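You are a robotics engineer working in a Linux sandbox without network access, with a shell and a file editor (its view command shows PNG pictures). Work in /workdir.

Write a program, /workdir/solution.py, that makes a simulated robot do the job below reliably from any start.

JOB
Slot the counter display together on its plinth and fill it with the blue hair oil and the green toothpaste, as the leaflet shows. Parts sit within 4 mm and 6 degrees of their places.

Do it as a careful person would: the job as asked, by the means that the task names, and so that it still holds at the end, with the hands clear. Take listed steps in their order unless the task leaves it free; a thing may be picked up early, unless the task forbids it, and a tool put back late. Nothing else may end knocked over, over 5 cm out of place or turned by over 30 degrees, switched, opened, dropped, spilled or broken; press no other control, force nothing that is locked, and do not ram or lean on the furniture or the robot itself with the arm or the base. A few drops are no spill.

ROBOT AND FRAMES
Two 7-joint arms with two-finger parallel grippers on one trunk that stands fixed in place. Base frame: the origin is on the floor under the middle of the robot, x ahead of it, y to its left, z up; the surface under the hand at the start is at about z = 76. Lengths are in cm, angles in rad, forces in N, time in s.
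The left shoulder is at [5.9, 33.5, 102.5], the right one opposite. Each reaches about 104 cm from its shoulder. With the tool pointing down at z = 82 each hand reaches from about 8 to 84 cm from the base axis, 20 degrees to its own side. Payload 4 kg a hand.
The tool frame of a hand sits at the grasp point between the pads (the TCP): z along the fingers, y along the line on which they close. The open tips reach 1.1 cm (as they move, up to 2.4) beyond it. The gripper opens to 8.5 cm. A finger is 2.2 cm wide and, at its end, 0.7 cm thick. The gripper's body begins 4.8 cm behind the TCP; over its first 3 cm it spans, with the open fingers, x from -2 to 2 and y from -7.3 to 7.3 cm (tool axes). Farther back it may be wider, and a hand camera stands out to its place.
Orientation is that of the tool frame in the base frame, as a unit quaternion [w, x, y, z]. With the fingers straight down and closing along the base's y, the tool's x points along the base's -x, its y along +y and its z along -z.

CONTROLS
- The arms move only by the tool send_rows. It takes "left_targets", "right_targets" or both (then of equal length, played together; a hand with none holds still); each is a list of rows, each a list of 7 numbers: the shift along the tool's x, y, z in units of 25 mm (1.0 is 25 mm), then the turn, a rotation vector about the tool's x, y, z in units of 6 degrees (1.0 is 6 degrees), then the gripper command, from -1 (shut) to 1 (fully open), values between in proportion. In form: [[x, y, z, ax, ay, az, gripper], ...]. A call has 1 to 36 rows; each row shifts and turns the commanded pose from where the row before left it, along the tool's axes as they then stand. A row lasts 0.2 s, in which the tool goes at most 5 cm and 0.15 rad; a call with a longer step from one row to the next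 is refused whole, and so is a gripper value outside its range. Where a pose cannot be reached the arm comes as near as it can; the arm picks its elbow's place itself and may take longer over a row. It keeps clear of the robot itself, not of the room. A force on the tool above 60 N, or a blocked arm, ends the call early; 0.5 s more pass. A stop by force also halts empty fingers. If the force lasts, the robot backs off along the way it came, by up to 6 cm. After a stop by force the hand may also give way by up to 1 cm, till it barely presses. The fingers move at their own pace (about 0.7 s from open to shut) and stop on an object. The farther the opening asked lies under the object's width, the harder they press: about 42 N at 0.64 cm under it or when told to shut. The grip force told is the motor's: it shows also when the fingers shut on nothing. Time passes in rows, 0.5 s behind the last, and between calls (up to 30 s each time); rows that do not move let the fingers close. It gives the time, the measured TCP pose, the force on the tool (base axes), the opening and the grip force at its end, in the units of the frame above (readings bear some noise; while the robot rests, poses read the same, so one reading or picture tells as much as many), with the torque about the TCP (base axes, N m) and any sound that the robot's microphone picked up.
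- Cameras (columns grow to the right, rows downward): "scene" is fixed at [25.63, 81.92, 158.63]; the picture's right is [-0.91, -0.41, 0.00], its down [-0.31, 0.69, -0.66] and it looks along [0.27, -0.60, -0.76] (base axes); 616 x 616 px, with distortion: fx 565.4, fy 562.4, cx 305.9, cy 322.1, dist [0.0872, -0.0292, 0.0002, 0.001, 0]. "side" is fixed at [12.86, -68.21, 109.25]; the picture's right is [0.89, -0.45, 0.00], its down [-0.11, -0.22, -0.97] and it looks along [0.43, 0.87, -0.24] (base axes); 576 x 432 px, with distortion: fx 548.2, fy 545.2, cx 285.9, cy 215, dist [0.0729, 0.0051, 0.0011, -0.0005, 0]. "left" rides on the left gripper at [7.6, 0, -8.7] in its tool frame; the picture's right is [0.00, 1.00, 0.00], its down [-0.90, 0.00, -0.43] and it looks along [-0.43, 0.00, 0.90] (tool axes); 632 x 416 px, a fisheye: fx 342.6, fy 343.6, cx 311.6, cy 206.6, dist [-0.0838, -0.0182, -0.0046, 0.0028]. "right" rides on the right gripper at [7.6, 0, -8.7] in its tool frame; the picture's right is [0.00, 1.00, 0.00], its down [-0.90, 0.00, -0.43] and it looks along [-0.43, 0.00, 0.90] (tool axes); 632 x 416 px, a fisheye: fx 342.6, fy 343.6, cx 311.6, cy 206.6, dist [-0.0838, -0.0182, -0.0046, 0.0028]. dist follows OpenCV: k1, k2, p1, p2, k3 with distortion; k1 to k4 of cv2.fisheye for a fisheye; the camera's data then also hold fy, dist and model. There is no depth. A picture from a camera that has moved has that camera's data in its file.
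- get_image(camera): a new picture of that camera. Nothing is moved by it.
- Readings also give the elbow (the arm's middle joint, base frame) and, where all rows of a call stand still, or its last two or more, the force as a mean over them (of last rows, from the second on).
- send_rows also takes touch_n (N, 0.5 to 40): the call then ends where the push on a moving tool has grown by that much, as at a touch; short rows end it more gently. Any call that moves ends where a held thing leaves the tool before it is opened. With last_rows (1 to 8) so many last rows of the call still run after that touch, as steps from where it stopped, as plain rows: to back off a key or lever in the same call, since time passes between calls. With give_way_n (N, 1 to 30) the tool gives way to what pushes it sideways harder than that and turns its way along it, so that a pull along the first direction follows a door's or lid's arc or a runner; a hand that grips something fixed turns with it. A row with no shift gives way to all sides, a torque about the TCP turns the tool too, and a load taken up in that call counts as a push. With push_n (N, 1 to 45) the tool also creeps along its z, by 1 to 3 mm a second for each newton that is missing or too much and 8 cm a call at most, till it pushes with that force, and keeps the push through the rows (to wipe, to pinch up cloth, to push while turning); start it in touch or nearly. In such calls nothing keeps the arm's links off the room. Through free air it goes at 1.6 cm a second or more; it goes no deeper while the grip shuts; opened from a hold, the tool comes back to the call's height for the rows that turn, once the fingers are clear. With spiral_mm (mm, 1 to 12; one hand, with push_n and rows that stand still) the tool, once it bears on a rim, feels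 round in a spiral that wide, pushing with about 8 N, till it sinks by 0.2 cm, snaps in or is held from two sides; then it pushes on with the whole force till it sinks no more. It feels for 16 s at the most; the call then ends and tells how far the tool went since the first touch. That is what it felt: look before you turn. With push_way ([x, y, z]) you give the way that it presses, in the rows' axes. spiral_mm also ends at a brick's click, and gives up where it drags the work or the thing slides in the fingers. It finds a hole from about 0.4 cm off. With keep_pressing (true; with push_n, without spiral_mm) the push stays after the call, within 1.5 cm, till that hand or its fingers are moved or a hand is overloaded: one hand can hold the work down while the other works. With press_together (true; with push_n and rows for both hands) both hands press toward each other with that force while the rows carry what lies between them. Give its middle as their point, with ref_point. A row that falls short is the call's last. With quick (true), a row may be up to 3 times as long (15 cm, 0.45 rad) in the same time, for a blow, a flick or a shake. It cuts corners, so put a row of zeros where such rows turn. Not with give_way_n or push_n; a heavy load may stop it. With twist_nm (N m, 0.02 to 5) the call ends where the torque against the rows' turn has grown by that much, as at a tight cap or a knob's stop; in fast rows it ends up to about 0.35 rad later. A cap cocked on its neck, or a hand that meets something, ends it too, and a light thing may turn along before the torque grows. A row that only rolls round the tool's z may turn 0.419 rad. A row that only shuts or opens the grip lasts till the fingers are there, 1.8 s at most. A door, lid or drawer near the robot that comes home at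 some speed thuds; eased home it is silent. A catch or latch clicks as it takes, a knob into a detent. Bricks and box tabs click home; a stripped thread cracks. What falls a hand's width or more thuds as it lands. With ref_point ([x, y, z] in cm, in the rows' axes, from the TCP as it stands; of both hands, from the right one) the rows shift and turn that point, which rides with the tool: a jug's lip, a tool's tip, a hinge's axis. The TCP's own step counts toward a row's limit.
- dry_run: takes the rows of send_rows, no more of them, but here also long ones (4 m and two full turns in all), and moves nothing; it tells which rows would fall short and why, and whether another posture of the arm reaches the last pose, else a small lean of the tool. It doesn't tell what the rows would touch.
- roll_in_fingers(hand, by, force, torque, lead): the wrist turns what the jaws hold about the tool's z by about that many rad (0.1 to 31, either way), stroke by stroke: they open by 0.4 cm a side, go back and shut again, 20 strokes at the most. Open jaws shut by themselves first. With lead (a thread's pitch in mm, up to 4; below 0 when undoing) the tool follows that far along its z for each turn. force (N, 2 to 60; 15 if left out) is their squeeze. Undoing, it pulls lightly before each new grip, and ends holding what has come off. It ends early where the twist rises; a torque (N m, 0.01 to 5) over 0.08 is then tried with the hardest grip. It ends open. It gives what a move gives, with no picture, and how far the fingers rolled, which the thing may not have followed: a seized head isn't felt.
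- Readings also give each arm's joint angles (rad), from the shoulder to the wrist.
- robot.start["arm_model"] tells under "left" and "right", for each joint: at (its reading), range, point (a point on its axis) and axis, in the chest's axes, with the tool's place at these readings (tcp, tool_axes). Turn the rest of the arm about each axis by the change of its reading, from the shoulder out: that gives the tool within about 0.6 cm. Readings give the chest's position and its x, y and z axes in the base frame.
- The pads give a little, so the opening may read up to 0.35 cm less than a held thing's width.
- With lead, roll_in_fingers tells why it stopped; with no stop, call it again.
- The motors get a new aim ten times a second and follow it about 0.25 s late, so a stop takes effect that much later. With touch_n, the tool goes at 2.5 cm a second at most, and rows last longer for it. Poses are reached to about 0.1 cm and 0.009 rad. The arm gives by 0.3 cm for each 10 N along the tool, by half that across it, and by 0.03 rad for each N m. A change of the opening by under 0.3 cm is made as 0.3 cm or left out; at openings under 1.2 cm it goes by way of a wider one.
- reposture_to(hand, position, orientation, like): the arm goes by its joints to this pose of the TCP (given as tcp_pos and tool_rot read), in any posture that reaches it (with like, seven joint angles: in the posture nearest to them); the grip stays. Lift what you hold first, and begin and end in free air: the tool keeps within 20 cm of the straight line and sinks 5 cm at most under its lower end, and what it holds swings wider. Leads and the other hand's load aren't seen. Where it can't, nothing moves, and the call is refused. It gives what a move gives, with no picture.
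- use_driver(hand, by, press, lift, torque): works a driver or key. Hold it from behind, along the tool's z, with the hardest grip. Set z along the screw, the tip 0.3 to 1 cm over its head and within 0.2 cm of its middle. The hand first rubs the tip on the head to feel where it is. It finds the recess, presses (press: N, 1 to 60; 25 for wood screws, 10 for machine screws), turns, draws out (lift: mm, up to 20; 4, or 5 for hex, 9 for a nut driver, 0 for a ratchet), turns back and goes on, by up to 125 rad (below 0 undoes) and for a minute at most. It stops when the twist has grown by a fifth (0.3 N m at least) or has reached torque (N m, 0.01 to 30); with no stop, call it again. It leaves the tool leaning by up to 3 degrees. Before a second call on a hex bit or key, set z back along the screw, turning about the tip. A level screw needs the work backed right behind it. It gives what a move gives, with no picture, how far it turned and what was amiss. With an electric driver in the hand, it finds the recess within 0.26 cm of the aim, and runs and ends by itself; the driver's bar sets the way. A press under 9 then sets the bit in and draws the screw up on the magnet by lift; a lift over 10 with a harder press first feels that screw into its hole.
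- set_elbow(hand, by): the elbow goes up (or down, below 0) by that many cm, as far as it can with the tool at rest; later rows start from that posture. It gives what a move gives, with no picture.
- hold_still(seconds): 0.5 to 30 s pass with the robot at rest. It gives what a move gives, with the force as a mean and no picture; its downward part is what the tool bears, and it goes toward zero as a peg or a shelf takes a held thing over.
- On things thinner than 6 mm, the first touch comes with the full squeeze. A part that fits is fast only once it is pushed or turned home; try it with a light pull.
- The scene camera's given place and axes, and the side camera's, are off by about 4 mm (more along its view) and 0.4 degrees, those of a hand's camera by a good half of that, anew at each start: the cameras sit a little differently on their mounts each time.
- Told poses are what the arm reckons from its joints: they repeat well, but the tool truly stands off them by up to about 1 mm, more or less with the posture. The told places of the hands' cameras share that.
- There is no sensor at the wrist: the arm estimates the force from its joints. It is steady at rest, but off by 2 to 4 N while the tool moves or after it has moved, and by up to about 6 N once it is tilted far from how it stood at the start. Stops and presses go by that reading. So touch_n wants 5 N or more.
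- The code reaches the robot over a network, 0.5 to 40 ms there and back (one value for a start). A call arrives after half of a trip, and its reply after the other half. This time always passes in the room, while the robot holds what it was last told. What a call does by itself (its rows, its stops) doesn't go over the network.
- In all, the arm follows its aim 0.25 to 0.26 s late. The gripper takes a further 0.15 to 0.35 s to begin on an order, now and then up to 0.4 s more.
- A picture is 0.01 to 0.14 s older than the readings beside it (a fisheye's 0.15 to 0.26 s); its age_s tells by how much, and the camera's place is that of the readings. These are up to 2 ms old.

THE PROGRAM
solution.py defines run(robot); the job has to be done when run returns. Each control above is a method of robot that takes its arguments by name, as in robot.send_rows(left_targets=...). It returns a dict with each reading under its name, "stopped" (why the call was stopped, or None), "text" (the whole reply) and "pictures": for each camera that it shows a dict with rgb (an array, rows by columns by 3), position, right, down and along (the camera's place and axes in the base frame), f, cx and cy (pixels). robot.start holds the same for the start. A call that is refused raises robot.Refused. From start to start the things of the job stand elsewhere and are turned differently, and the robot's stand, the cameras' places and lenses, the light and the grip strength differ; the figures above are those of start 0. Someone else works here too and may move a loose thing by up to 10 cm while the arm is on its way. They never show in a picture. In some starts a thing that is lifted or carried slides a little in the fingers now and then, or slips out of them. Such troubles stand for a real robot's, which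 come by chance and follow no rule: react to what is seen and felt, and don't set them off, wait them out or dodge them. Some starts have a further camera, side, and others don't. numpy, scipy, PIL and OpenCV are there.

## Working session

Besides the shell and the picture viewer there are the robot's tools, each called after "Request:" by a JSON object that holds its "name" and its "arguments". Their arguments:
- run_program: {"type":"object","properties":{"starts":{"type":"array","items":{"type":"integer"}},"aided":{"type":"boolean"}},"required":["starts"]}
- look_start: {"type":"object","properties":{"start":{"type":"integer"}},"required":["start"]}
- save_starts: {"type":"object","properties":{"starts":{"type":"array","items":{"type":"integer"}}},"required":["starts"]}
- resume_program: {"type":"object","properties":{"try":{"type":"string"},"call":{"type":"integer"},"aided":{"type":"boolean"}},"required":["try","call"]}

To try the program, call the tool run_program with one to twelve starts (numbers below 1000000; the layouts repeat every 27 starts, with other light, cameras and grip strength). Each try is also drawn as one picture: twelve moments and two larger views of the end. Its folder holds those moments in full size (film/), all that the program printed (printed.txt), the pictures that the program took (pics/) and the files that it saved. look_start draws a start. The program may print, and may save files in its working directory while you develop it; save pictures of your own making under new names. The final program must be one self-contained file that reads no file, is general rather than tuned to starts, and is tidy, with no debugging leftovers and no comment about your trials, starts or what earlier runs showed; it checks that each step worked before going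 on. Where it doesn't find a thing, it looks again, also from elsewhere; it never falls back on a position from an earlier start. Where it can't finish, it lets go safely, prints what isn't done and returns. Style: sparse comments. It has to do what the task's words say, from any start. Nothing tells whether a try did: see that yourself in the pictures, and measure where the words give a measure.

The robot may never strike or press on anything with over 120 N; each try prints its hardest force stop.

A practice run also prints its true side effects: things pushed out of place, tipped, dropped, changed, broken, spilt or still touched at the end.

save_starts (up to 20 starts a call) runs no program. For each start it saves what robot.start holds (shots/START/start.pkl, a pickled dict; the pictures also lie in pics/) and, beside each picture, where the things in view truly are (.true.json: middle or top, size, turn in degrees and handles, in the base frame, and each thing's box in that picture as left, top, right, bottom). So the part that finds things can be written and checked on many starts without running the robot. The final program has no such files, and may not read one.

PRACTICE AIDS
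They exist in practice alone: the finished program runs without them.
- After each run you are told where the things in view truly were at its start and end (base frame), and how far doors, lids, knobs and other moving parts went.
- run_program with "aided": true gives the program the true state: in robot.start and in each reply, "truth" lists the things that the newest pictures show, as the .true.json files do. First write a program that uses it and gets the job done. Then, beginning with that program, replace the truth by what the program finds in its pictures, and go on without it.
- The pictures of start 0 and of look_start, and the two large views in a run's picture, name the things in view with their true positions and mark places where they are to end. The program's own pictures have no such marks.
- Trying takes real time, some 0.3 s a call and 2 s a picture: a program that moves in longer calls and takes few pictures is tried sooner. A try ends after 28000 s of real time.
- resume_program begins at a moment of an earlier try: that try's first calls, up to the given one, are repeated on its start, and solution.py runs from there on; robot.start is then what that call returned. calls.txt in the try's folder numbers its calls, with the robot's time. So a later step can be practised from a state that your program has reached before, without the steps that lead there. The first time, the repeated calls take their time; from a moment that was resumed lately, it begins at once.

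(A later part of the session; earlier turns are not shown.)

```bash
cd /workdir && ls && cat build.sh && wc -l src/* dev/* && cat src/a_geom.py src/b_shapes.py src/c_hand.py
```

```text
build.sh
dev
pics
runs
shots
solution.py
src
start0
tab.py
#!/bin/bash
cd /workdir; cat src/*.py > solution.py
[ "$1" = dev ] && cat dev/hook.py >> solution.py
python3 -c "import solution" && wc -l solution.py
  129 src/a_geom.py
  127 src/b_shapes.py
   43 src/c_hand.py
  323 src/d_vision.py
  114 src/e_arms.py
  469 src/f_job.py
   41 dev/cal0.py
   63 dev/camlib.py
   22 dev/common.py
    6 dev/ed.py
   51 dev/hook.py
   37 dev/mv.py
   45 dev/replay.py
 1470 total
"""Builds the counter display and fills it, in the leaflet's order. Lengths are in cm, angles in rad."""
import itertools

import cv2
import numpy as np
from scipy import ndimage
from scipy.spatial.transform import Rotation

TABLE = 76.0
HANDS = ("left", "right")
X, Y, Z = np.eye(3)
DEG = np.pi / 180


class Trouble(Exception):
    pass


# ---------------------------------------------------------------- poses

def rot(vector):
    return cv2.Rodrigues(np.asarray(vector, float))[0]


def rotvec(matrix):
    return Rotation.from_matrix(matrix[:3, :3]).as_rotvec()


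def pose(position=(0, 0, 0), rotation=np.eye(3)):
    T = np.eye(4)
    T[:3, :3], T[:3, 3] = rotation, position
    return T


def inv(T):
    return pose(-T[:3, :3].T @ T[:3, 3], T[:3, :3].T)


def apply(T, points):
    return np.asarray(points, float) @ T[:3, :3].T + T[:3, 3]


def shifted(T, by):
    return pose(T[:3, 3] + by, T[:3, :3])


def nudge(six):
    return pose(six[:3], rot(six[3:]))


def offset(A, B):
    D = inv(A) @ B
    return np.r_[D[:3, 3], rotvec(D)]


def apart(A, B):
    d = offset(A, B)
    return np.linalg.norm(d[:3]), np.linalg.norm(d[3:])


def unit(v):
    return v / (np.linalg.norm(v, axis=-1, keepdims=True) + 1e-12)


def wrap(angle):
    return (angle + np.pi) % (2 * np.pi) - np.pi


def heading(v):
    return np.arctan2(v[1], v[0])


class Boxes:
    """Oriented boxes, for lines of sight and for clearances."""

    def __init__(self, items):
        items = list(items)
        self.R = np.array([T[:3, :3] for T, _ in items], np.float32).reshape(-1, 3, 3)
        self.centre = np.array([T[:3, 3] for T, _ in items], np.float32).reshape(-1, 3)
        self.half = np.array([h for _, h in items], np.float32).reshape(-1, 3)

    def hide(self, eye, points, grow=0.0):
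        if not len(self.half) or not len(points):
            return np.zeros(len(points), bool)
        origin = ((eye - self.centre)[:, None] @ self.R).astype(np.float32)
        step = 1 / ((points - eye).astype(np.float32) @ self.R + 1e-9)
        middle, spread = -origin * step, (self.half[:, None] + grow) * np.abs(step)
        lo, hi = middle - spread, middle + spread
        enter = np.maximum(np.maximum(lo[..., 0], lo[..., 1]), lo[..., 2])
        leave = np.minimum(np.minimum(hi[..., 0], hi[..., 1]), hi[..., 2])
        return ((enter < leave) & (enter < 1) & (enter > 0)).any(0)

    def gap(self, points, limit=6.0):
        lo, hi = points.min(0), points.max(0)
        span = (np.abs(self.R) @ self.half[..., None])[..., 0] + limit
        near = ((self.centre + span > lo) & (self.centre - span < hi)).all(1)
        if not near.any():
            return limit
        q = np.abs((points.astype(np.float32) - self.centre[near, None]) @ self.R[near]) - self.half[near, None]
        inside = np.minimum(np.maximum(np.maximum(q[..., 0], q[..., 1]), q[..., 2]), 0)
        out = np.maximum(q, 0)
        return min(limit, float((np.sqrt(np.einsum("bpk,bpk->bp", out, out)) + inside).min()))


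def box(x0, x1, y0, y1, z0, z1):
    lo, hi = np.array([x0, y0, z0], float), np.array([x1, y1, z1], float)
    return pose((lo + hi) / 2), np.abs(hi - lo) / 2


def beam(a, b, half_x, half_y):
    a, b = np.asarray(a, float), np.asarray(b, float)
    z = unit(b - a)
    y = unit(np.cross(z, X if abs(z[0]) < 0.9 else Y))
    return pose((a + b) / 2, np.c_[np.cross(y, z), y, z]), np.array([half_x, half_y, np.linalg.norm(b - a) / 2])


def moved(T, boxes):
    return [(T @ B, half) for B, half in boxes]


def lattice(boxes, step, inset=0.0, shell=False):
    out = []
    for T, half in boxes:
        half = np.maximum(half - inset, 0)
        axes = [np.linspace(-h, h, int(np.ceil(2 * h / step)) + 1) for h in half]
        grid = np.stack(np.meshgrid(*axes), -1).reshape(-1, 3)
        out.append(apply(T, grid[(np.abs(grid) > half - 1e-6).any(1)] if shell else grid))
    return np.vstack(out)


# ---------------------------------------------------------------- the parts; each has its origin in the middle of its foot

SPAN = 10.8                       # grooves, shelf slots and header notches, from the middle
PITCH = 3.8
PLINTH_TOP, GROOVE_FLOOR = 2.2, 0.6
RED_TAB, YELLOW_TAB, FORK = (-3.4, 4.7), (1.7, 6.7), (5.1, 14.0)    # y and z of the seats on a side panel
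NOTCH = 1.5


def prism(loops, axis, lo, hi):
    """Edges of an extruded outline (anticlockwise) with holes (clockwise): ends, face normals, sharpness."""
    w, u, v = np.roll(np.eye(3), -axis, 0)
    edges = []
    for loop in loops:
        corners = np.array([a * u + b * v for a, b in loop])
        ends = np.roll(corners, -1, 0)
        normals = unit(np.cross(ends - corners, w))
        for a, b, n, before in zip(corners, ends, normals, np.roll(normals, 1, 0)):
            edges += [(a + lo * w, b + lo * w, n, -w, True), (a + hi * w, b + hi * w, n, w, True),
                      (a + lo * w, a + hi * w, n, before, n @ before < 0.6)]
    return edges


def oblong(x, y, length, width, radius=0.0):
    loop = []
    for k, (sx, sy) in enumerate(((1, 1), (-1, 1), (-1, -1), (1, -1))):
        for a in (k + np.linspace(0, 1, 3 if radius else 1)) * np.pi / 2:
            loop.append((x + sx * (length / 2 - radius) + radius * np.cos(a),
                         y + sy * (width / 2 - radius) + radius * np.sin(a)))
    return loop


def loft(sections, sides=24):
    """Edges of a smooth body through sections of (height, half length, half width, squareness)."""
    a = (np.arange(sides) + 0.5) * 2 * np.pi / sides
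    c, s = np.cos(a), np.sin(a)
    rings = [np.c_[rx * np.sign(c) * np.abs(c) ** (2 / e), ry * np.sign(s) * np.abs(s) ** (2 / e), np.full(sides, z)]
             for z, rx, ry, e in sections]
    edges = []
    for k, (low, high) in enumerate(zip(rings, rings[1:])):
        normals = unit(np.cross(np.roll(low, -1, 0) - low, high - low))
        for i in range(sides):
            edges.append((low[i], high[i], normals[i], normals[i - 1], False))
            if k == 0:
                edges.append((low[i - 1], low[i], normals[i - 1], -Z, True))
            if k == len(rings) - 2:
                edges.append((high[i - 1], high[i], normals[i - 1], Z, True))
    return edges


class Shape:
    def __init__(self, colour, edges, boxes, painted=None, step=0.3):
        rows = []
        for a, b, n1, n2, sharp in edges:
            count = max(1, int(round(np.linalg.norm(b - a) / step)))
            rows += [np.r_[a + (b - a) * (i + 0.5) / count, (b - a) / count, n1, n2, sharp] for i in range(count)]
        rows = np.array(rows)
        self.points, self.along, self.n1, self.n2 = (rows[:, i:i + 3] for i in (0, 3, 6, 9))
        self.sharp = rows[:, 12] > 0
        self.colour, self.boxes, self.solid = colour, boxes, Boxes(boxes)
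        self.paint = lattice(painted or boxes, 0.7, inset=0.3)
        self.hull = lattice(boxes, 1.0, shell=True)
        self.lo, self.hi = self.hull.min(0), self.hull.max(0)
        self.middle = (self.lo + self.hi) / 2


class Bulk:
    """Something that only hides and obstructs."""
    colour = None

    def __init__(self, *boxes):
        self.boxes = list(boxes)


def plinth_shape():
    edges = prism([oblong(0, 0, 25, 15)], 2, 0, PLINTH_TOP)
    for x in (-SPAN, SPAN):
        edges += prism([oblong(x, 0, 0.9, 12.4)[::-1]], 2, GROOVE_FLOOR, PLINTH_TOP)[1::3]
    return Shape("wood", edges, [box(-12.5, 12.5, -7.5, 7.5, 0, PLINTH_TOP)],
                 [box(-10, 10, -7.3, 7.3, PLINTH_TOP, PLINTH_TOP)], step=0.4)


def panel_shape():
    def tab(y, z):
        return [(y + 0.9, z), (y + 0.9, z + 0.9), (y + 0.65, z + 1.3), (y - 0.65, z + 1.3), (y - 0.9, z + 0.9), (y - 0.9, z)]

    low, high = RED_TAB[1], YELLOW_TAB[1]
    outline = [(-6, 0), (6, 0), (6, 16.5), (5.55, 16.5), (5.4, 16.2), (5.4, FORK[1]), (4.8, FORK[1]), (4.8, 16.2), (4.65, 16.5),
               (4.2, 16.5), (4.2, high), *tab(*YELLOW_TAB), (-0.8, high), (-0.8, low), *tab(*RED_TAB), (-6, low)]
    blocks = [(-6, 6, 0, low), (-0.8, 6, low, high), (4.2, 6, high, FORK[1]), (4.2, 4.6, FORK[1], 16.5), (5.6, 6, FORK[1], 16.5)]
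    blocks += [(y - 0.75, y + 0.75, z, z + 1.2) for y, z in (RED_TAB, YELLOW_TAB)]
    return Shape("navy", prism([outline], 0, -0.3, 0.3), [box(-0.3, 0.3, *b) for b in blocks])


def shelf_shape(colour, length, width, radius):
    holes = [(-SPAN, 0.95, 2.12, 0)] + [(i * PITCH, length, width, radius) for i in range(-2, 3)] + [(SPAN, 0.95, 2.12, 0)]
    loops = [oblong(0, 0, 24, 4.4)] + [oblong(x, 0, *size)[::-1] for x, *size in holes]
    cuts = [-12] + [x + s * l / 2 for x, l, _, _ in holes for s in (-1, 1)] + [12]
    boxes = [box(-12, 12, s * width / 2, s * 2.2, 0, 0.5) for s in (-1, 1)]
    boxes += [box(a, b, -width / 2 - 0.1, width / 2 + 0.1, 0, 0.5) for a, b in zip(cuts[::2], cuts[1::2])]
    return Shape(colour, prism(loops, 2, 0, 0.5), boxes)


def header_shape():
    def notch(x):
        return [(x - 0.6, 0), (x - 0.4, 0.6), (x - 0.4, NOTCH), (x + 0.4, NOTCH), (x + 0.4, 0.6), (x + 0.6, 0)]

    outline = [(-12.5, 0), *notch(-SPAN), *notch(SPAN), (12.5, 0), (12.5, 7.5), (-12.5, 7.5)]
    blocks = [(-12.5, 12.5, NOTCH, 7.5), (-10.1, 10.1, 0, NOTCH), (-12.5, -11.5, 0, NOTCH), (11.5, 12.5, 0, NOTCH)]
    return Shape("navy", prism([[(z, x) for x, z in outline[::-1]]], 1, -0.2, 0.2),
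                 [box(a, b, -0.2, 0.2, c, d) for a, b, c, d in blocks])


def bottle_shape():
    body = loft([(0, 1.35, 0.95, 3.5), (6.4, 1.35, 0.95, 3.5), (7.3, 1.18, 0.88, 3), (8.5, 0.66, 0.62, 2)])
    edges = [e for e in body if not (e[4] and e[0][2] > 1)] + loft([(8.55, 0.75, 0.75, 2), (10.5, 0.75, 0.75, 2)])
    edges += [(np.array([-0.7, s * 0.94, 5.8]), np.array([0.7, s * 0.94, 5.8]), s * Y, s * Y, True) for s in (-1, 1)]
    boxes = [box(-1.3, 1.3, -0.5, 0.5, 0, 6.4), box(-0.9, 0.9, -0.85, 0.85, 0, 6.6), box(-0.48, 0.48, -0.48, 0.48, 6.4, 10.5)]
    return Shape("blue", edges, boxes, [box(-0.9, 0.9, -0.7, 0.7, 5.4, 7.6)], step=0.2)


PLINTH, PANEL, HEADER = plinth_shape(), panel_shape(), header_shape()
YELLOW, RED = shelf_shape("yellow", 2.45, 2.22, 0), shelf_shape("red", 3.05, 2.25, 0.5)
CARTON = Shape("green", prism([oblong(0, 0, 2.1, 1.9)], 2, 0, 11), [box(-1.05, 1.05, -0.95, 0.95, 0, 11)], step=0.2)
BOTTLE = bottle_shape()


# ---------------------------------------------------------------- the robot's own shape

WRIST = 31.0                      # from the TCP back to the wrist
LENS = np.array([7.6, 0, -8.7])
DOWN = np.diag([-1.0, 1, -1])


def tip(width):
    return np.sqrt(5.7 ** 2 - (width / 2 - 0.5) ** 2) - 3.26


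def finger_boxes(width):
    y, z = width / 2, tip(width)
    boxes = []
    for s in (-1, 1):
        boxes += [box(-1.1, 1.1, s * y, s * (y + 0.7), z - 3.75, z),
                  box(-0.8, 0.8, s * (y + 0.7), s * (y + 1.3), z - 4.3, z - 0.6),
                  box(-1.4, 1.4, s * (y + 0.2), s * (y + 3.1), z - 5.7, z - 4.2),
                  beam((0, s * (y + 0.9), z - 5.2), (0, s * 1.3, -8.4), 1.9, 0.6),
                  beam((0, s * (y + 2.6), z - 5.3), (0, s * 6.3, z - 10), 1.2, 0.6)]
    return boxes + [box(-1.6, 1.6, -3, 3, -6.5, -5), box(-2, 2, -5, 5, -10, -6.5)]


BODY_BOXES = [box(-3.7, 3.7, -3.7, 3.7, -15, -9.5), box(-4, 4, -4, 4, -WRIST - 3, -15), box(0, 8, -4.7, 4.7, -19, -14.5),
              box(6.3, 10, -1.5, 1.5, -12.3, -8.1), box(3, 8, -0.8, 0.8, -14, -10.7), box(-5.6, -3.3, -1.6, 1.6, -12, -8.3)]


def tool_pose(readings, hand):
    w, *xyz = readings[hand + "_tool_rot"]
    return pose(readings[hand + "_tcp_pos"], Rotation.from_quat([*xyz, w]).as_matrix())


def shoulder(hand):
    return np.array([5.9, 33.5 if hand == "left" else -33.5, 102.5])


def arm_boxes(readings, hand):
    T, elbow = tool_pose(readings, hand), np.array(readings[hand + "_elbow"])
    links = [beam(shoulder(hand) - 30 * Z, shoulder(hand), 6, 6), beam(shoulder(hand), elbow, 6.5, 6.5),
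             beam(elbow, apply(T, -WRIST * Z), 6, 6), (pose(elbow), np.full(3, 6.5))]
    return moved(T, finger_boxes(readings[hand + "_width"]) + BODY_BOXES) + links
```

```bash
cd /workdir && cat src/d_vision.py src/e_arms.py
```

```text
# ---------------------------------------------------------------- pictures

# hue and its tolerance in degrees, saturation from and to, greatest brightness against the table cloth
COLOURS = {"red": (2, 11, 0.15, 0.4, 2), "wood": (26, 11, 0.12, 0.3, 2), "yellow": (47, 9, 0.2, 0.45, 2),
           "green": (102, 25, 0.14, 0.3, 2), "teal": (178, 14, 0.25, 0.5, 2), "blue": (204, 10, 0.22, 0.45, 2),
           "navy": (228, 15, 0.12, 0.36, 0.85)}


def ramp(value, lo, hi):
    return np.clip((value - lo) / (hi - lo), 0, 1)


def sample(image, uv):
    uv = uv.astype(np.float32)
    return cv2.remap(image, uv[..., 0], uv[..., 1], cv2.INTER_LINEAR, borderMode=cv2.BORDER_REPLICATE)


class Unknown:
    """A pose to be estimated, and its spread about where it is expected, along and about its own axes."""

    def __init__(self, T, spread):
        self.T, self.expected, self.spread = T.copy(), T.copy(), np.maximum(spread, 1e-5)


class View:
    """A picture. The camera truly stands at its told place, moved by its mount's error and by the arm's."""

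    def __init__(self, name, picture, mount, readings):
        self.name, self.data, self.mount = name, picture, mount
        u, _, v = np.linalg.svd(np.c_[picture["right"], picture["down"], picture["along"]])
        self.told = pose(picture["position"], u @ v)
        self.sag = Unknown(np.eye(4), np.repeat([0.05, 0.0015], 3))
        self.focal = np.array([picture["f"], picture.get("fy", picture["f"])])
        self.centre = np.array([picture["cx"], picture["cy"]])
        self.size = np.array(picture["rgb"].shape[1::-1])
        boxes = []
        for hand in HANDS:
            own = moved(tool_pose(readings, hand), finger_boxes(readings[hand + "_width"]))
            boxes += own if hand == name else arm_boxes(readings, hand)
        self.robot = Boxes(boxes)
        self.image = cv2.GaussianBlur(np.asarray(picture["rgb"], np.float32), (0, 0), 0.6)
        self.slopes = [cv2.Scharr(self.image, -1, dx, 1 - dx) / 32 for dx in (1, 0)]
        self.hsv = cv2.cvtColor(cv2.GaussianBlur(self.image, (0, 0), 0.5) / self.white(), cv2.COLOR_RGB2HSV)
        self.maps = {}

    @property
    def T(self):
        return self.told @ self.mount.T @ self.sag.T

    def white(self):
        uv, seen = self.project(lattice([box(35, 75, -30, 60, TABLE, TABLE)], 1.0))
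        cloth = self.at(self.image, uv[seen]) if seen.sum() > 100 else self.image[::8, ::8].reshape(-1, 3)
        return np.maximum(np.median(cloth[cloth.min(1) >= np.percentile(cloth.min(1), 75)], 0), 30)

    def at(self, image, uv):
        uv = np.clip(np.round(uv), 0, self.size - 1).astype(int)
        return image[uv[..., 1], uv[..., 0]]

    def colour(self, name):
        if name not in self.maps:
            hue, tolerance, pale, full, bright = COLOURS[name]
            off = np.abs((self.hsv[..., 0] - hue + 180) % 360 - 180)
            self.maps[name] = (ramp(off, 1.4 * tolerance, 0.7 * tolerance) * ramp(self.hsv[..., 1], pale, full)
                               * ramp(self.hsv[..., 2], bright + 0.2, bright) * ramp(self.hsv[..., 2], 0.04, 0.12))
        return self.maps[name]

    def project(self, points):
        q = apply(inv(self.T), points)
        k = np.r_[self.data.get("dist", []), np.zeros(5)]
        r = np.hypot(q[..., 0], q[..., 1]) + 1e-9
        angle = np.arctan2(r, q[..., 2])
        if self.data.get("model") == "fisheye":
            a2 = angle ** 2
            flat = q[..., :2] * (angle * (1 + a2 * (k[0] + a2 * (k[1] + a2 * (k[2] + a2 * k[3])))) / r)[..., None]
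        else:
            x, y = (q[..., i] / np.maximum(q[..., 2], 1e-3) for i in (0, 1))
            r2 = x * x + y * y
            gain = 1 + r2 * (k[0] + r2 * (k[1] + r2 * k[4]))
            flat = np.stack([x * gain + 2 * k[2] * x * y + k[3] * (r2 + 2 * x * x),
                             y * gain + k[2] * (r2 + 2 * y * y) + 2 * k[3] * x * y], -1)
        uv = flat * self.focal + self.centre
        return uv, (angle < 0.98) & (uv > 3).all(-1) & (uv < self.size - 4).all(-1)

    def sees(self, points, others=None):
        uv, seen = self.project(points)
        eye = self.T[:3, 3]
        seen[seen] = ~self.robot.hide(eye, points[seen], 0.15)
        if others is not None:
            seen[seen] = ~others.hide(eye, points[seen], 0.08)
        return uv, seen


class Outline:
    """The edges of a shape that a view should show, and what the picture holds across each of them."""

    def __init__(self, view, shape, T, others, reach):
        self.view = view
        eye = apply(inv(T), view.T[:3, 3])
        sight = unit(eye - shape.points)
        front1, front2 = ((sight * n).sum(1) > 0 for n in (shape.n1, shape.n2))
        i = np.flatnonzero((front1 != front2) | (shape.sharp & front1))
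        i = i[~shape.solid.hide(eye, shape.points[i], -0.03)]
        uv, seen = view.sees(apply(T, shape.points[i]), others)
        i, self.uv = i[seen], uv[seen]
        self.local, self.count = shape.points[i], len(i)
        if self.count < 8:
            return
        self.points = apply(T, self.local)
        jacobian = np.stack([view.project(self.points + 0.01 * a)[0] - self.uv for a in (X, Y, Z)], -1) / 0.01
        along = np.einsum("nij,nj->ni", jacobian, shape.along[i] @ T[:3, :3].T)
        outward = np.einsum("nij,nj->ni", jacobian, (shape.n1[i] + shape.n2[i]) @ T[:3, :3].T)
        normal = unit(along[:, ::-1] * [1, -1])
        self.normal = normal * np.where((normal * outward).sum(1) < 0, -1, 1)[:, None]
        self.gain = np.einsum("ni,nij->nj", self.normal, jacobian)
        beside = self.points + 2.5 * self.gain / (self.gain ** 2).sum(1, keepdims=True)
        self.rim = (front1 != front2)[i] & ~shape.solid.hide(eye, eye + 3 * (apply(inv(T), beside) - eye))
        self.weight = np.minimum(np.linalg.norm(along, axis=1) / 3, 1) * np.where(self.rim, 1, 0.5)
        self.steps = np.arange(-reach, reach + 0.1, 0.5)
        across = self.uv[:, None] + self.steps[:, None] * self.normal[:, None]
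        slope = sum(sample(s, across) * self.normal[:, None, k, None] for k, s in enumerate(view.slopes))
        tint = slope - slope.mean(-1, keepdims=True)
        self.contrast = np.sqrt((slope ** 2).mean(-1) + 3 * (tint ** 2).mean(-1))
        paint = sample(view.colour(shape.colour), across)
        falls = -ndimage.gaussian_filter1d(paint, 2.5, axis=1, order=1, mode="nearest") * 6
        self.merit = self.contrast / (self.contrast + 12) + 0.6 * falls * self.rim[:, None]

    def motion(self, T, points):
        """Pixels across each edge for each unit of shift and turn in the frame T."""
        gain = self.gain @ T[:3, :3]
        return np.c_[gain, np.cross(apply(inv(T), points), gain)]

    def match(self, width):
        c = self.contrast
        peak = (c[:, 1:-1] >= c[:, :-2]) & (c[:, 1:-1] > c[:, 2:]) & (c[:, 1:-1] > 2.5)
        worth = peak * np.maximum(self.merit[:, 1:-1], 0.01) * np.exp(-0.5 * (self.steps[1:-1] / width) ** 2)
        rows, k = np.arange(self.count), worth.argmax(1) + 1
        before, at, after = (c[rows, np.clip(k + d, 0, c.shape[1] - 1)] for d in (-2, 0, 2))
        self.miss = self.steps[k] + np.clip((after - before) / (2 * np.maximum(2 * at - before - after, 1e-3)), -0.5, 0.5)
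        self.found = self.uv + self.miss[:, None] * self.normal
        self.trust = peak[rows, k - 1] * ramp(at, 2, 9)


class Body(Unknown):
    """Things that are fitted to the pictures as one rigid whole."""

    def __init__(self, things, spread, frame=None):
        super().__init__(things[0].T if frame is None else frame, np.array(spread, float))
        self.members = [(thing, inv(self.T) @ thing.T) for thing in things]
        self.support, self.shown, self.error = 0.0, 0.0, self.spread

    def put(self, T):
        self.T = T
        for thing, place in self.members:
            thing.T = T @ place

    def outlines(self, views, scene, reach):
        out = []
        for thing, _ in self.members:
            if thing.shape.colour is None:
                continue
            others = Boxes(b for other in scene if other is not thing for b in other.boxes())
            lines = [Outline(view, thing.shape, thing.T, others, reach) for view in views]
            out += [(thing, line) for line in lines if line.count >= 8]
        return out

    def grope(self, views, scene, rng):
        """Finds the best overlap of edges within the spread, by sampling from coarse to fine."""
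        mean, root = offset(self.expected, self.T) / self.spread, np.eye(6) * 1.3
        for _ in range(2):
            start = mean
            lines = [line for _, line in self.outlines(views, scene, 24)]
            if not lines:
                return
            motion = np.vstack([line.motion(self.T, line.points) for line in lines]) * self.spread
            merit = np.vstack([line.merit * line.weight[:, None] for line in lines]).astype(np.float32)
            weight = np.concatenate([line.weight for line in lines])
            some = rng.permutation(len(motion))[:700]
            motion, merit = motion[some], merit[some] / weight[some].sum()
            last = merit.shape[1] - 1
            for _ in range(5):
                blur = np.clip(0.6 * np.sqrt(((motion @ root) ** 2).sum(1).mean()), 0.5, 4)
                table = ndimage.gaussian_filter1d(merit, blur, axis=1)
                table[:, [0, -1]] = 0
                tries = mean + rng.standard_normal((700, 6)) @ root.T
                cells = np.clip((2 * (tries - start) @ motion.T + last / 2 + 0.5).astype(np.int32), 0, last)
                score = table.ravel()[cells + np.arange(len(some)) * (last + 1)].sum(1) - 0.003 * (tries ** 2).sum(1)
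                best = tries[np.argsort(-score)[:35]]
                mean = best[:12].mean(0)
                root = np.linalg.cholesky((best - mean).T @ (best - mean) / len(best) + 1e-6 * np.eye(6))
            self.put(self.expected @ nudge(mean * self.spread))


def adjust(matches, unknowns, scale):
    """Robust least squares over bodies and cameras; gives the covariance."""
    slot = {id(u): slice(6 * k, 6 * k + 6) for k, u in enumerate(unknowns)}
    stiffness = np.concatenate([u.spread for u in unknowns]) ** -2.0
    for _ in range(3):
        H = np.diag(stiffness)
        g = -stiffness * np.concatenate([offset(u.expected, u.T) for u in unknowns])
        for body, thing, line in matches:
            points = apply(thing.T, line.local)
            miss = ((line.found - line.view.project(points)[0]) * line.normal).sum(1)
            weight = line.weight * line.trust / (1 + (miss / scale) ** 2) ** 2
            camera = -line.motion(line.view.T, points)
            terms = [(slot[id(u)], J) for u, J in ((body, line.motion(body.T, points)), (line.view.mount, camera),
                                                   (line.view.sag, camera)) if id(u) in slot]
            for a, Ja in terms:
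                g[a] += Ja.T @ (weight * miss)
                for b, Jb in terms:
                    H[a, b] += (Ja.T * weight) @ Jb
        step = np.linalg.solve(H, g)
        for u in unknowns:
            u.T = u.T @ nudge(step[slot[id(u)]])
            if isinstance(u, Body):
                u.put(u.T)
    return np.linalg.inv(H)


def settle(bodies, views, scene, cameras=(), widths=(2.0, 1.3, 1.0)):
    """Draws the bodies, and the given camera errors, to the nearest edges, and notes how well they then fit."""
    def matches(width):
        found = [(body, thing, line) for body in bodies for thing, line in body.outlines(views, scene, 6)]
        for _, _, line in found:
            line.match(width)
        return found

    for width in widths:
        error = np.sqrt(np.diag(adjust(matches(width), [*bodies, *cameras], width)))
    final = matches(1.0)
    for k, body in enumerate(bodies):
        lines = [line for owner, _, line in final if owner is body]
        body.error = error[6 * k:6 * k + 6]
        body.shown = sum((line.weight * line.rim).sum() for line in lines)
        hits = sum((line.weight * line.rim * line.trust * ramp(np.abs(line.miss), 1.5, 0.7)).sum() for line in lines)
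        body.support = hits / (body.shown + 2)


class Thing:
    def __init__(self, name, shape, T=None):
        self.name, self.shape, self.T = name, shape, T

    def boxes(self):
        return [] if self.T is None else moved(self.T, self.shape.boxes)

    @property
    def middle(self):
        return apply(self.T, self.shape.middle)


class Scan:
    """Where on the table the colours lie, level by level, as several views agree on it. Known things are left out."""
    CELL = 0.5

    def __init__(self, views, known):
        self.views, self.known = views, [thing for thing in known if thing.T is not None]
        self.sights, self.paints, self.levels = {}, {}, {}
        self.grid = np.stack(np.meshgrid(np.arange(12, 100, self.CELL), np.arange(-60, 90, self.CELL), indexing="ij"), -1)

    def sight(self, view, z):
        points = np.dstack([self.grid, np.full(self.grid.shape[:2], z)])
        uv, seen = view.project(points)
        few = points[1::3, 1::3]
        hidden = view.robot.hide(view.T[:3, 3], few.reshape(-1, 3), 0.2).reshape(few.shape[:2])
        return uv.astype(np.float32), seen & (cv2.resize(hidden.astype(np.float32), seen.shape[::-1]) < 0.2)

    def paint(self, view, colour):
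        free = np.ones(view.size[::-1], np.float32)
        for part in (b for thing in self.known if thing.shape.colour == colour for b in thing.boxes()):
            uv, seen = view.project(lattice([part], 2.0))
            if seen.any():
                outline = cv2.convexHull(np.round(uv[seen]).astype(np.int32))
                cv2.fillConvexPoly(free, outline, 0)
                cv2.polylines(free, [outline], True, 0, 9)
        filled = cv2.erode(cv2.dilate(view.colour(colour) * free, np.ones((7, 7))), np.ones((5, 5)))
        return np.dstack([filled * free, free])

    def level(self, colour, z):
        z = round(z * 2) / 2
        if z not in self.sights:
            self.sights[z] = [self.sight(view, z) for view in self.views]
        if colour not in self.paints:
            self.paints[colour] = [self.paint(view, colour) for view in self.views]
        if (colour, z) not in self.levels:
            looks = np.array([sample(paint, uv) * seen[..., None] for paint, (uv, seen) in zip(self.paints[colour], self.sights[z])])
            votes, voters = looks[..., 0], looks[..., 1]
            mean = np.expm1(np.log1p(4 * votes).sum(0) / (0.7 + voters.sum(0))) / 4
            self.levels[colour, z] = (mean * ramp(votes.sum(0), 0.5, 1.5)).astype(np.float32)
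        return self.levels[colour, z]

    def search(self, members, count, near=None, radius=None):
        """The likeliest poses on the table for a rigid group of (shape, place in the group), best first."""
        marks = [(shape.colour, point, 1 / len(members) / len(points)) for shape, place in members
                 for points in [apply(place, np.random.default_rng(0).permutation(shape.paint)[:200 // len(members)])]
                 for point in points]
        rows, columns = self.grid.shape[:2]
        pad = int(max(np.hypot(*point[:2]) for _, point, _ in marks) / self.CELL) + 2
        padded = {key: np.pad(self.level(key[0], TABLE + key[1] / 2), pad)
                  for key in {(colour, round(point[2] * 2)) for colour, point, _ in marks}}
        yaws = np.arange(0, 360, 4) * DEG
        scores = np.zeros((len(yaws), rows, columns), np.float32)
        for score, yaw in zip(scores, yaws):
            turn = rot(yaw * Z)
            for colour, point, share in marks:
                i, j = pad + np.round((turn @ point)[:2] / self.CELL).astype(int)
                score += np.float32(share) * padded[colour, round(point[2] * 2)][i:i + rows, j:j + columns]
        if near is not None:
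            scores *= np.linalg.norm(self.grid - near[:2], axis=-1) < radius
        found = []
        for _ in range(count):
            k, i, j = np.unravel_index(scores.argmax(), scores.shape)
            found.append((float(scores[k, i, j]), pose([*self.grid[i, j], TABLE], rot(yaws[k] * Z))))
            scores[np.abs(wrap(yaws - yaws[k])) < 14 * DEG, max(i - 4, 0):i + 5, max(j - 4, 0):j + 5] = 0
        return found

    def blob(self, colour, heights):
        """The strongest patch of a colour at these heights, as points on the table."""
        level = cv2.GaussianBlur(np.mean([self.level(colour, TABLE + h) for h in heights], 0), (0, 0), 2)
        if level.max() < 0.1:
            return None
        labels, _ = ndimage.label(level > 0.72 * level.max())
        return self.grid[labels == labels.flat[level.argmax()]]


# ---------------------------------------------------------------- moving

def aimed(yaw, tilt=0.0):
    """Tool axes that point down and by tilt toward yaw, with the camera behind."""
    return rot(yaw * Z) @ rot(-tilt * Y) @ DOWN


def lean_and_yaw(T):
    axis = np.cross(-Z, T[:3, 2])
    lean = unit(axis) * np.arctan2(np.linalg.norm(axis), -T[2, 2])
    return lean, heading(-rot(-lean) @ T[:3, 0])


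def glide(A, B, turn=None, step=3.0, angle=0.12):
    """Poses from A to B, turning about the vertical by turn, or else the short way."""
    (lean_a, yaw_a), (lean_b, yaw_b) = lean_and_yaw(A), lean_and_yaw(B)
    turn = wrap(yaw_b - yaw_a) if turn is None else turn
    way = B[:3, 3] - A[:3, 3]
    count = max(1, int(np.ceil(max(np.linalg.norm(way) / step, np.hypot(turn, np.linalg.norm(lean_b - lean_a)) / angle))))
    return [pose(A[:3, 3] + s * way, rot(lean_a + s * (lean_b - lean_a)) @ aimed(yaw_a + s * turn))
            for s in np.arange(1, count + 1) / count]


def stretch(hand, T):
    return np.linalg.norm(apply(T, -WRIST * Z) - shoulder(hand))


def bearing(hand, T):
    return heading(apply(T, -WRIST * Z) - shoulder(hand))


def wind(hand, T, about=165 * DEG):
    """How far the last joints are wound from having the camera face the shoulder; they allow about one turn."""
    side = 1 if hand == "left" else -1
    return about + wrap(side * (lean_and_yaw(T)[1] - bearing(hand, T)) - about)


def turn_between(hand, A, wound, B):
    side = 1 if hand == "left" else -1
    return side * (wind(hand, B) - wound) + wrap(bearing(hand, B) - bearing(hand, A))


BODY_POINTS = lattice(BODY_BOXES, 2.0, shell=True)


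def hand_points(width):
    return np.vstack([lattice(finger_boxes(width), 1.1, shell=True), BODY_POINTS])


class Arms:
    def __init__(self, robot):
        self.robot, self.now = robot, robot.start
        self.aim = {hand: self.tool(hand) for hand in HANDS}
        self.jaw = {hand: self.width(hand) for hand in HANDS}
        self.resting = True

    def tool(self, hand):
        return tool_pose(self.now, hand)

    def width(self, hand):
        return self.now[hand + "_width"]

    def force(self, hand):
        return np.array(self.now[hand + "_force"])

    def wound(self, hand):
        q = self.now[hand + "_joint angles"]
        return wind(hand, self.aim[hand], np.pi - q[6] - q[4] * np.cos(q[5]))

    def rows(self, hand, poses):
        jaw = np.clip(self.jaw[hand] / 4.25 - 1, -1, 1)
        steps = [offset(A, B) for A, B in zip([self.aim[hand], *poses], poses)]
        return {hand + "_targets": [np.r_[d[:3] / 2.5, d[3:] / (6 * DEG), jaw].tolist() for d in steps]}

    def reaches(self, hand, poses):
        try:
            return "short" not in self.robot.dry_run(**self.rows(hand, poses[::-int(np.ceil(len(poses) / 30))][::-1]))["text"]
        except self.robot.Refused:
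            return False

    def follow(self, hand, poses, **options):
        """Plays the poses, a row each; gives the reason if the robot stopped on the way."""
        for i in range(0, len(poses), 36):
            self.now = self.robot.send_rows(**self.rows(hand, poses[i:i + 36]), **options)
            self.resting = False
            aim, tool = poses[i:i + 36][-1], self.tool(hand)
            distance, angle = apart(aim, tool)
            astray = self.now["stopped"] or distance > 0.6 or angle > 0.04
            self.aim[hand] = tool if astray else aim if options else aim @ nudge(0.25 * offset(aim, tool))
            if astray:
                return self.now["stopped"] or "fell short"
        return None

    def line(self, hand, T, step=2.0, **options):
        return self.follow(hand, glide(self.aim[hand], T, step=step), **options)

    def exactly(self, hand, T, points, within=0.06):
        """Goes to T, and corrects till the given points of the tool frame are read to be in place."""
        stopped = self.line(hand, T, 1.0)
        for _ in range(4):
            if stopped or np.abs(apply(self.tool(hand), points) - apply(T, points))[:, :2].max() < within:
                break
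            stopped = self.follow(hand, [self.aim[hand] @ nudge(0.7 * offset(self.tool(hand), T))] * 2)
        return stopped

    def grip(self, hand, width):
        self.jaw[hand] = width
        self.follow(hand, [self.aim[hand]])

    def rest(self, seconds=0.6):
        if not self.resting:
            self.now, self.resting = self.robot.hold_still(seconds=seconds), True
```

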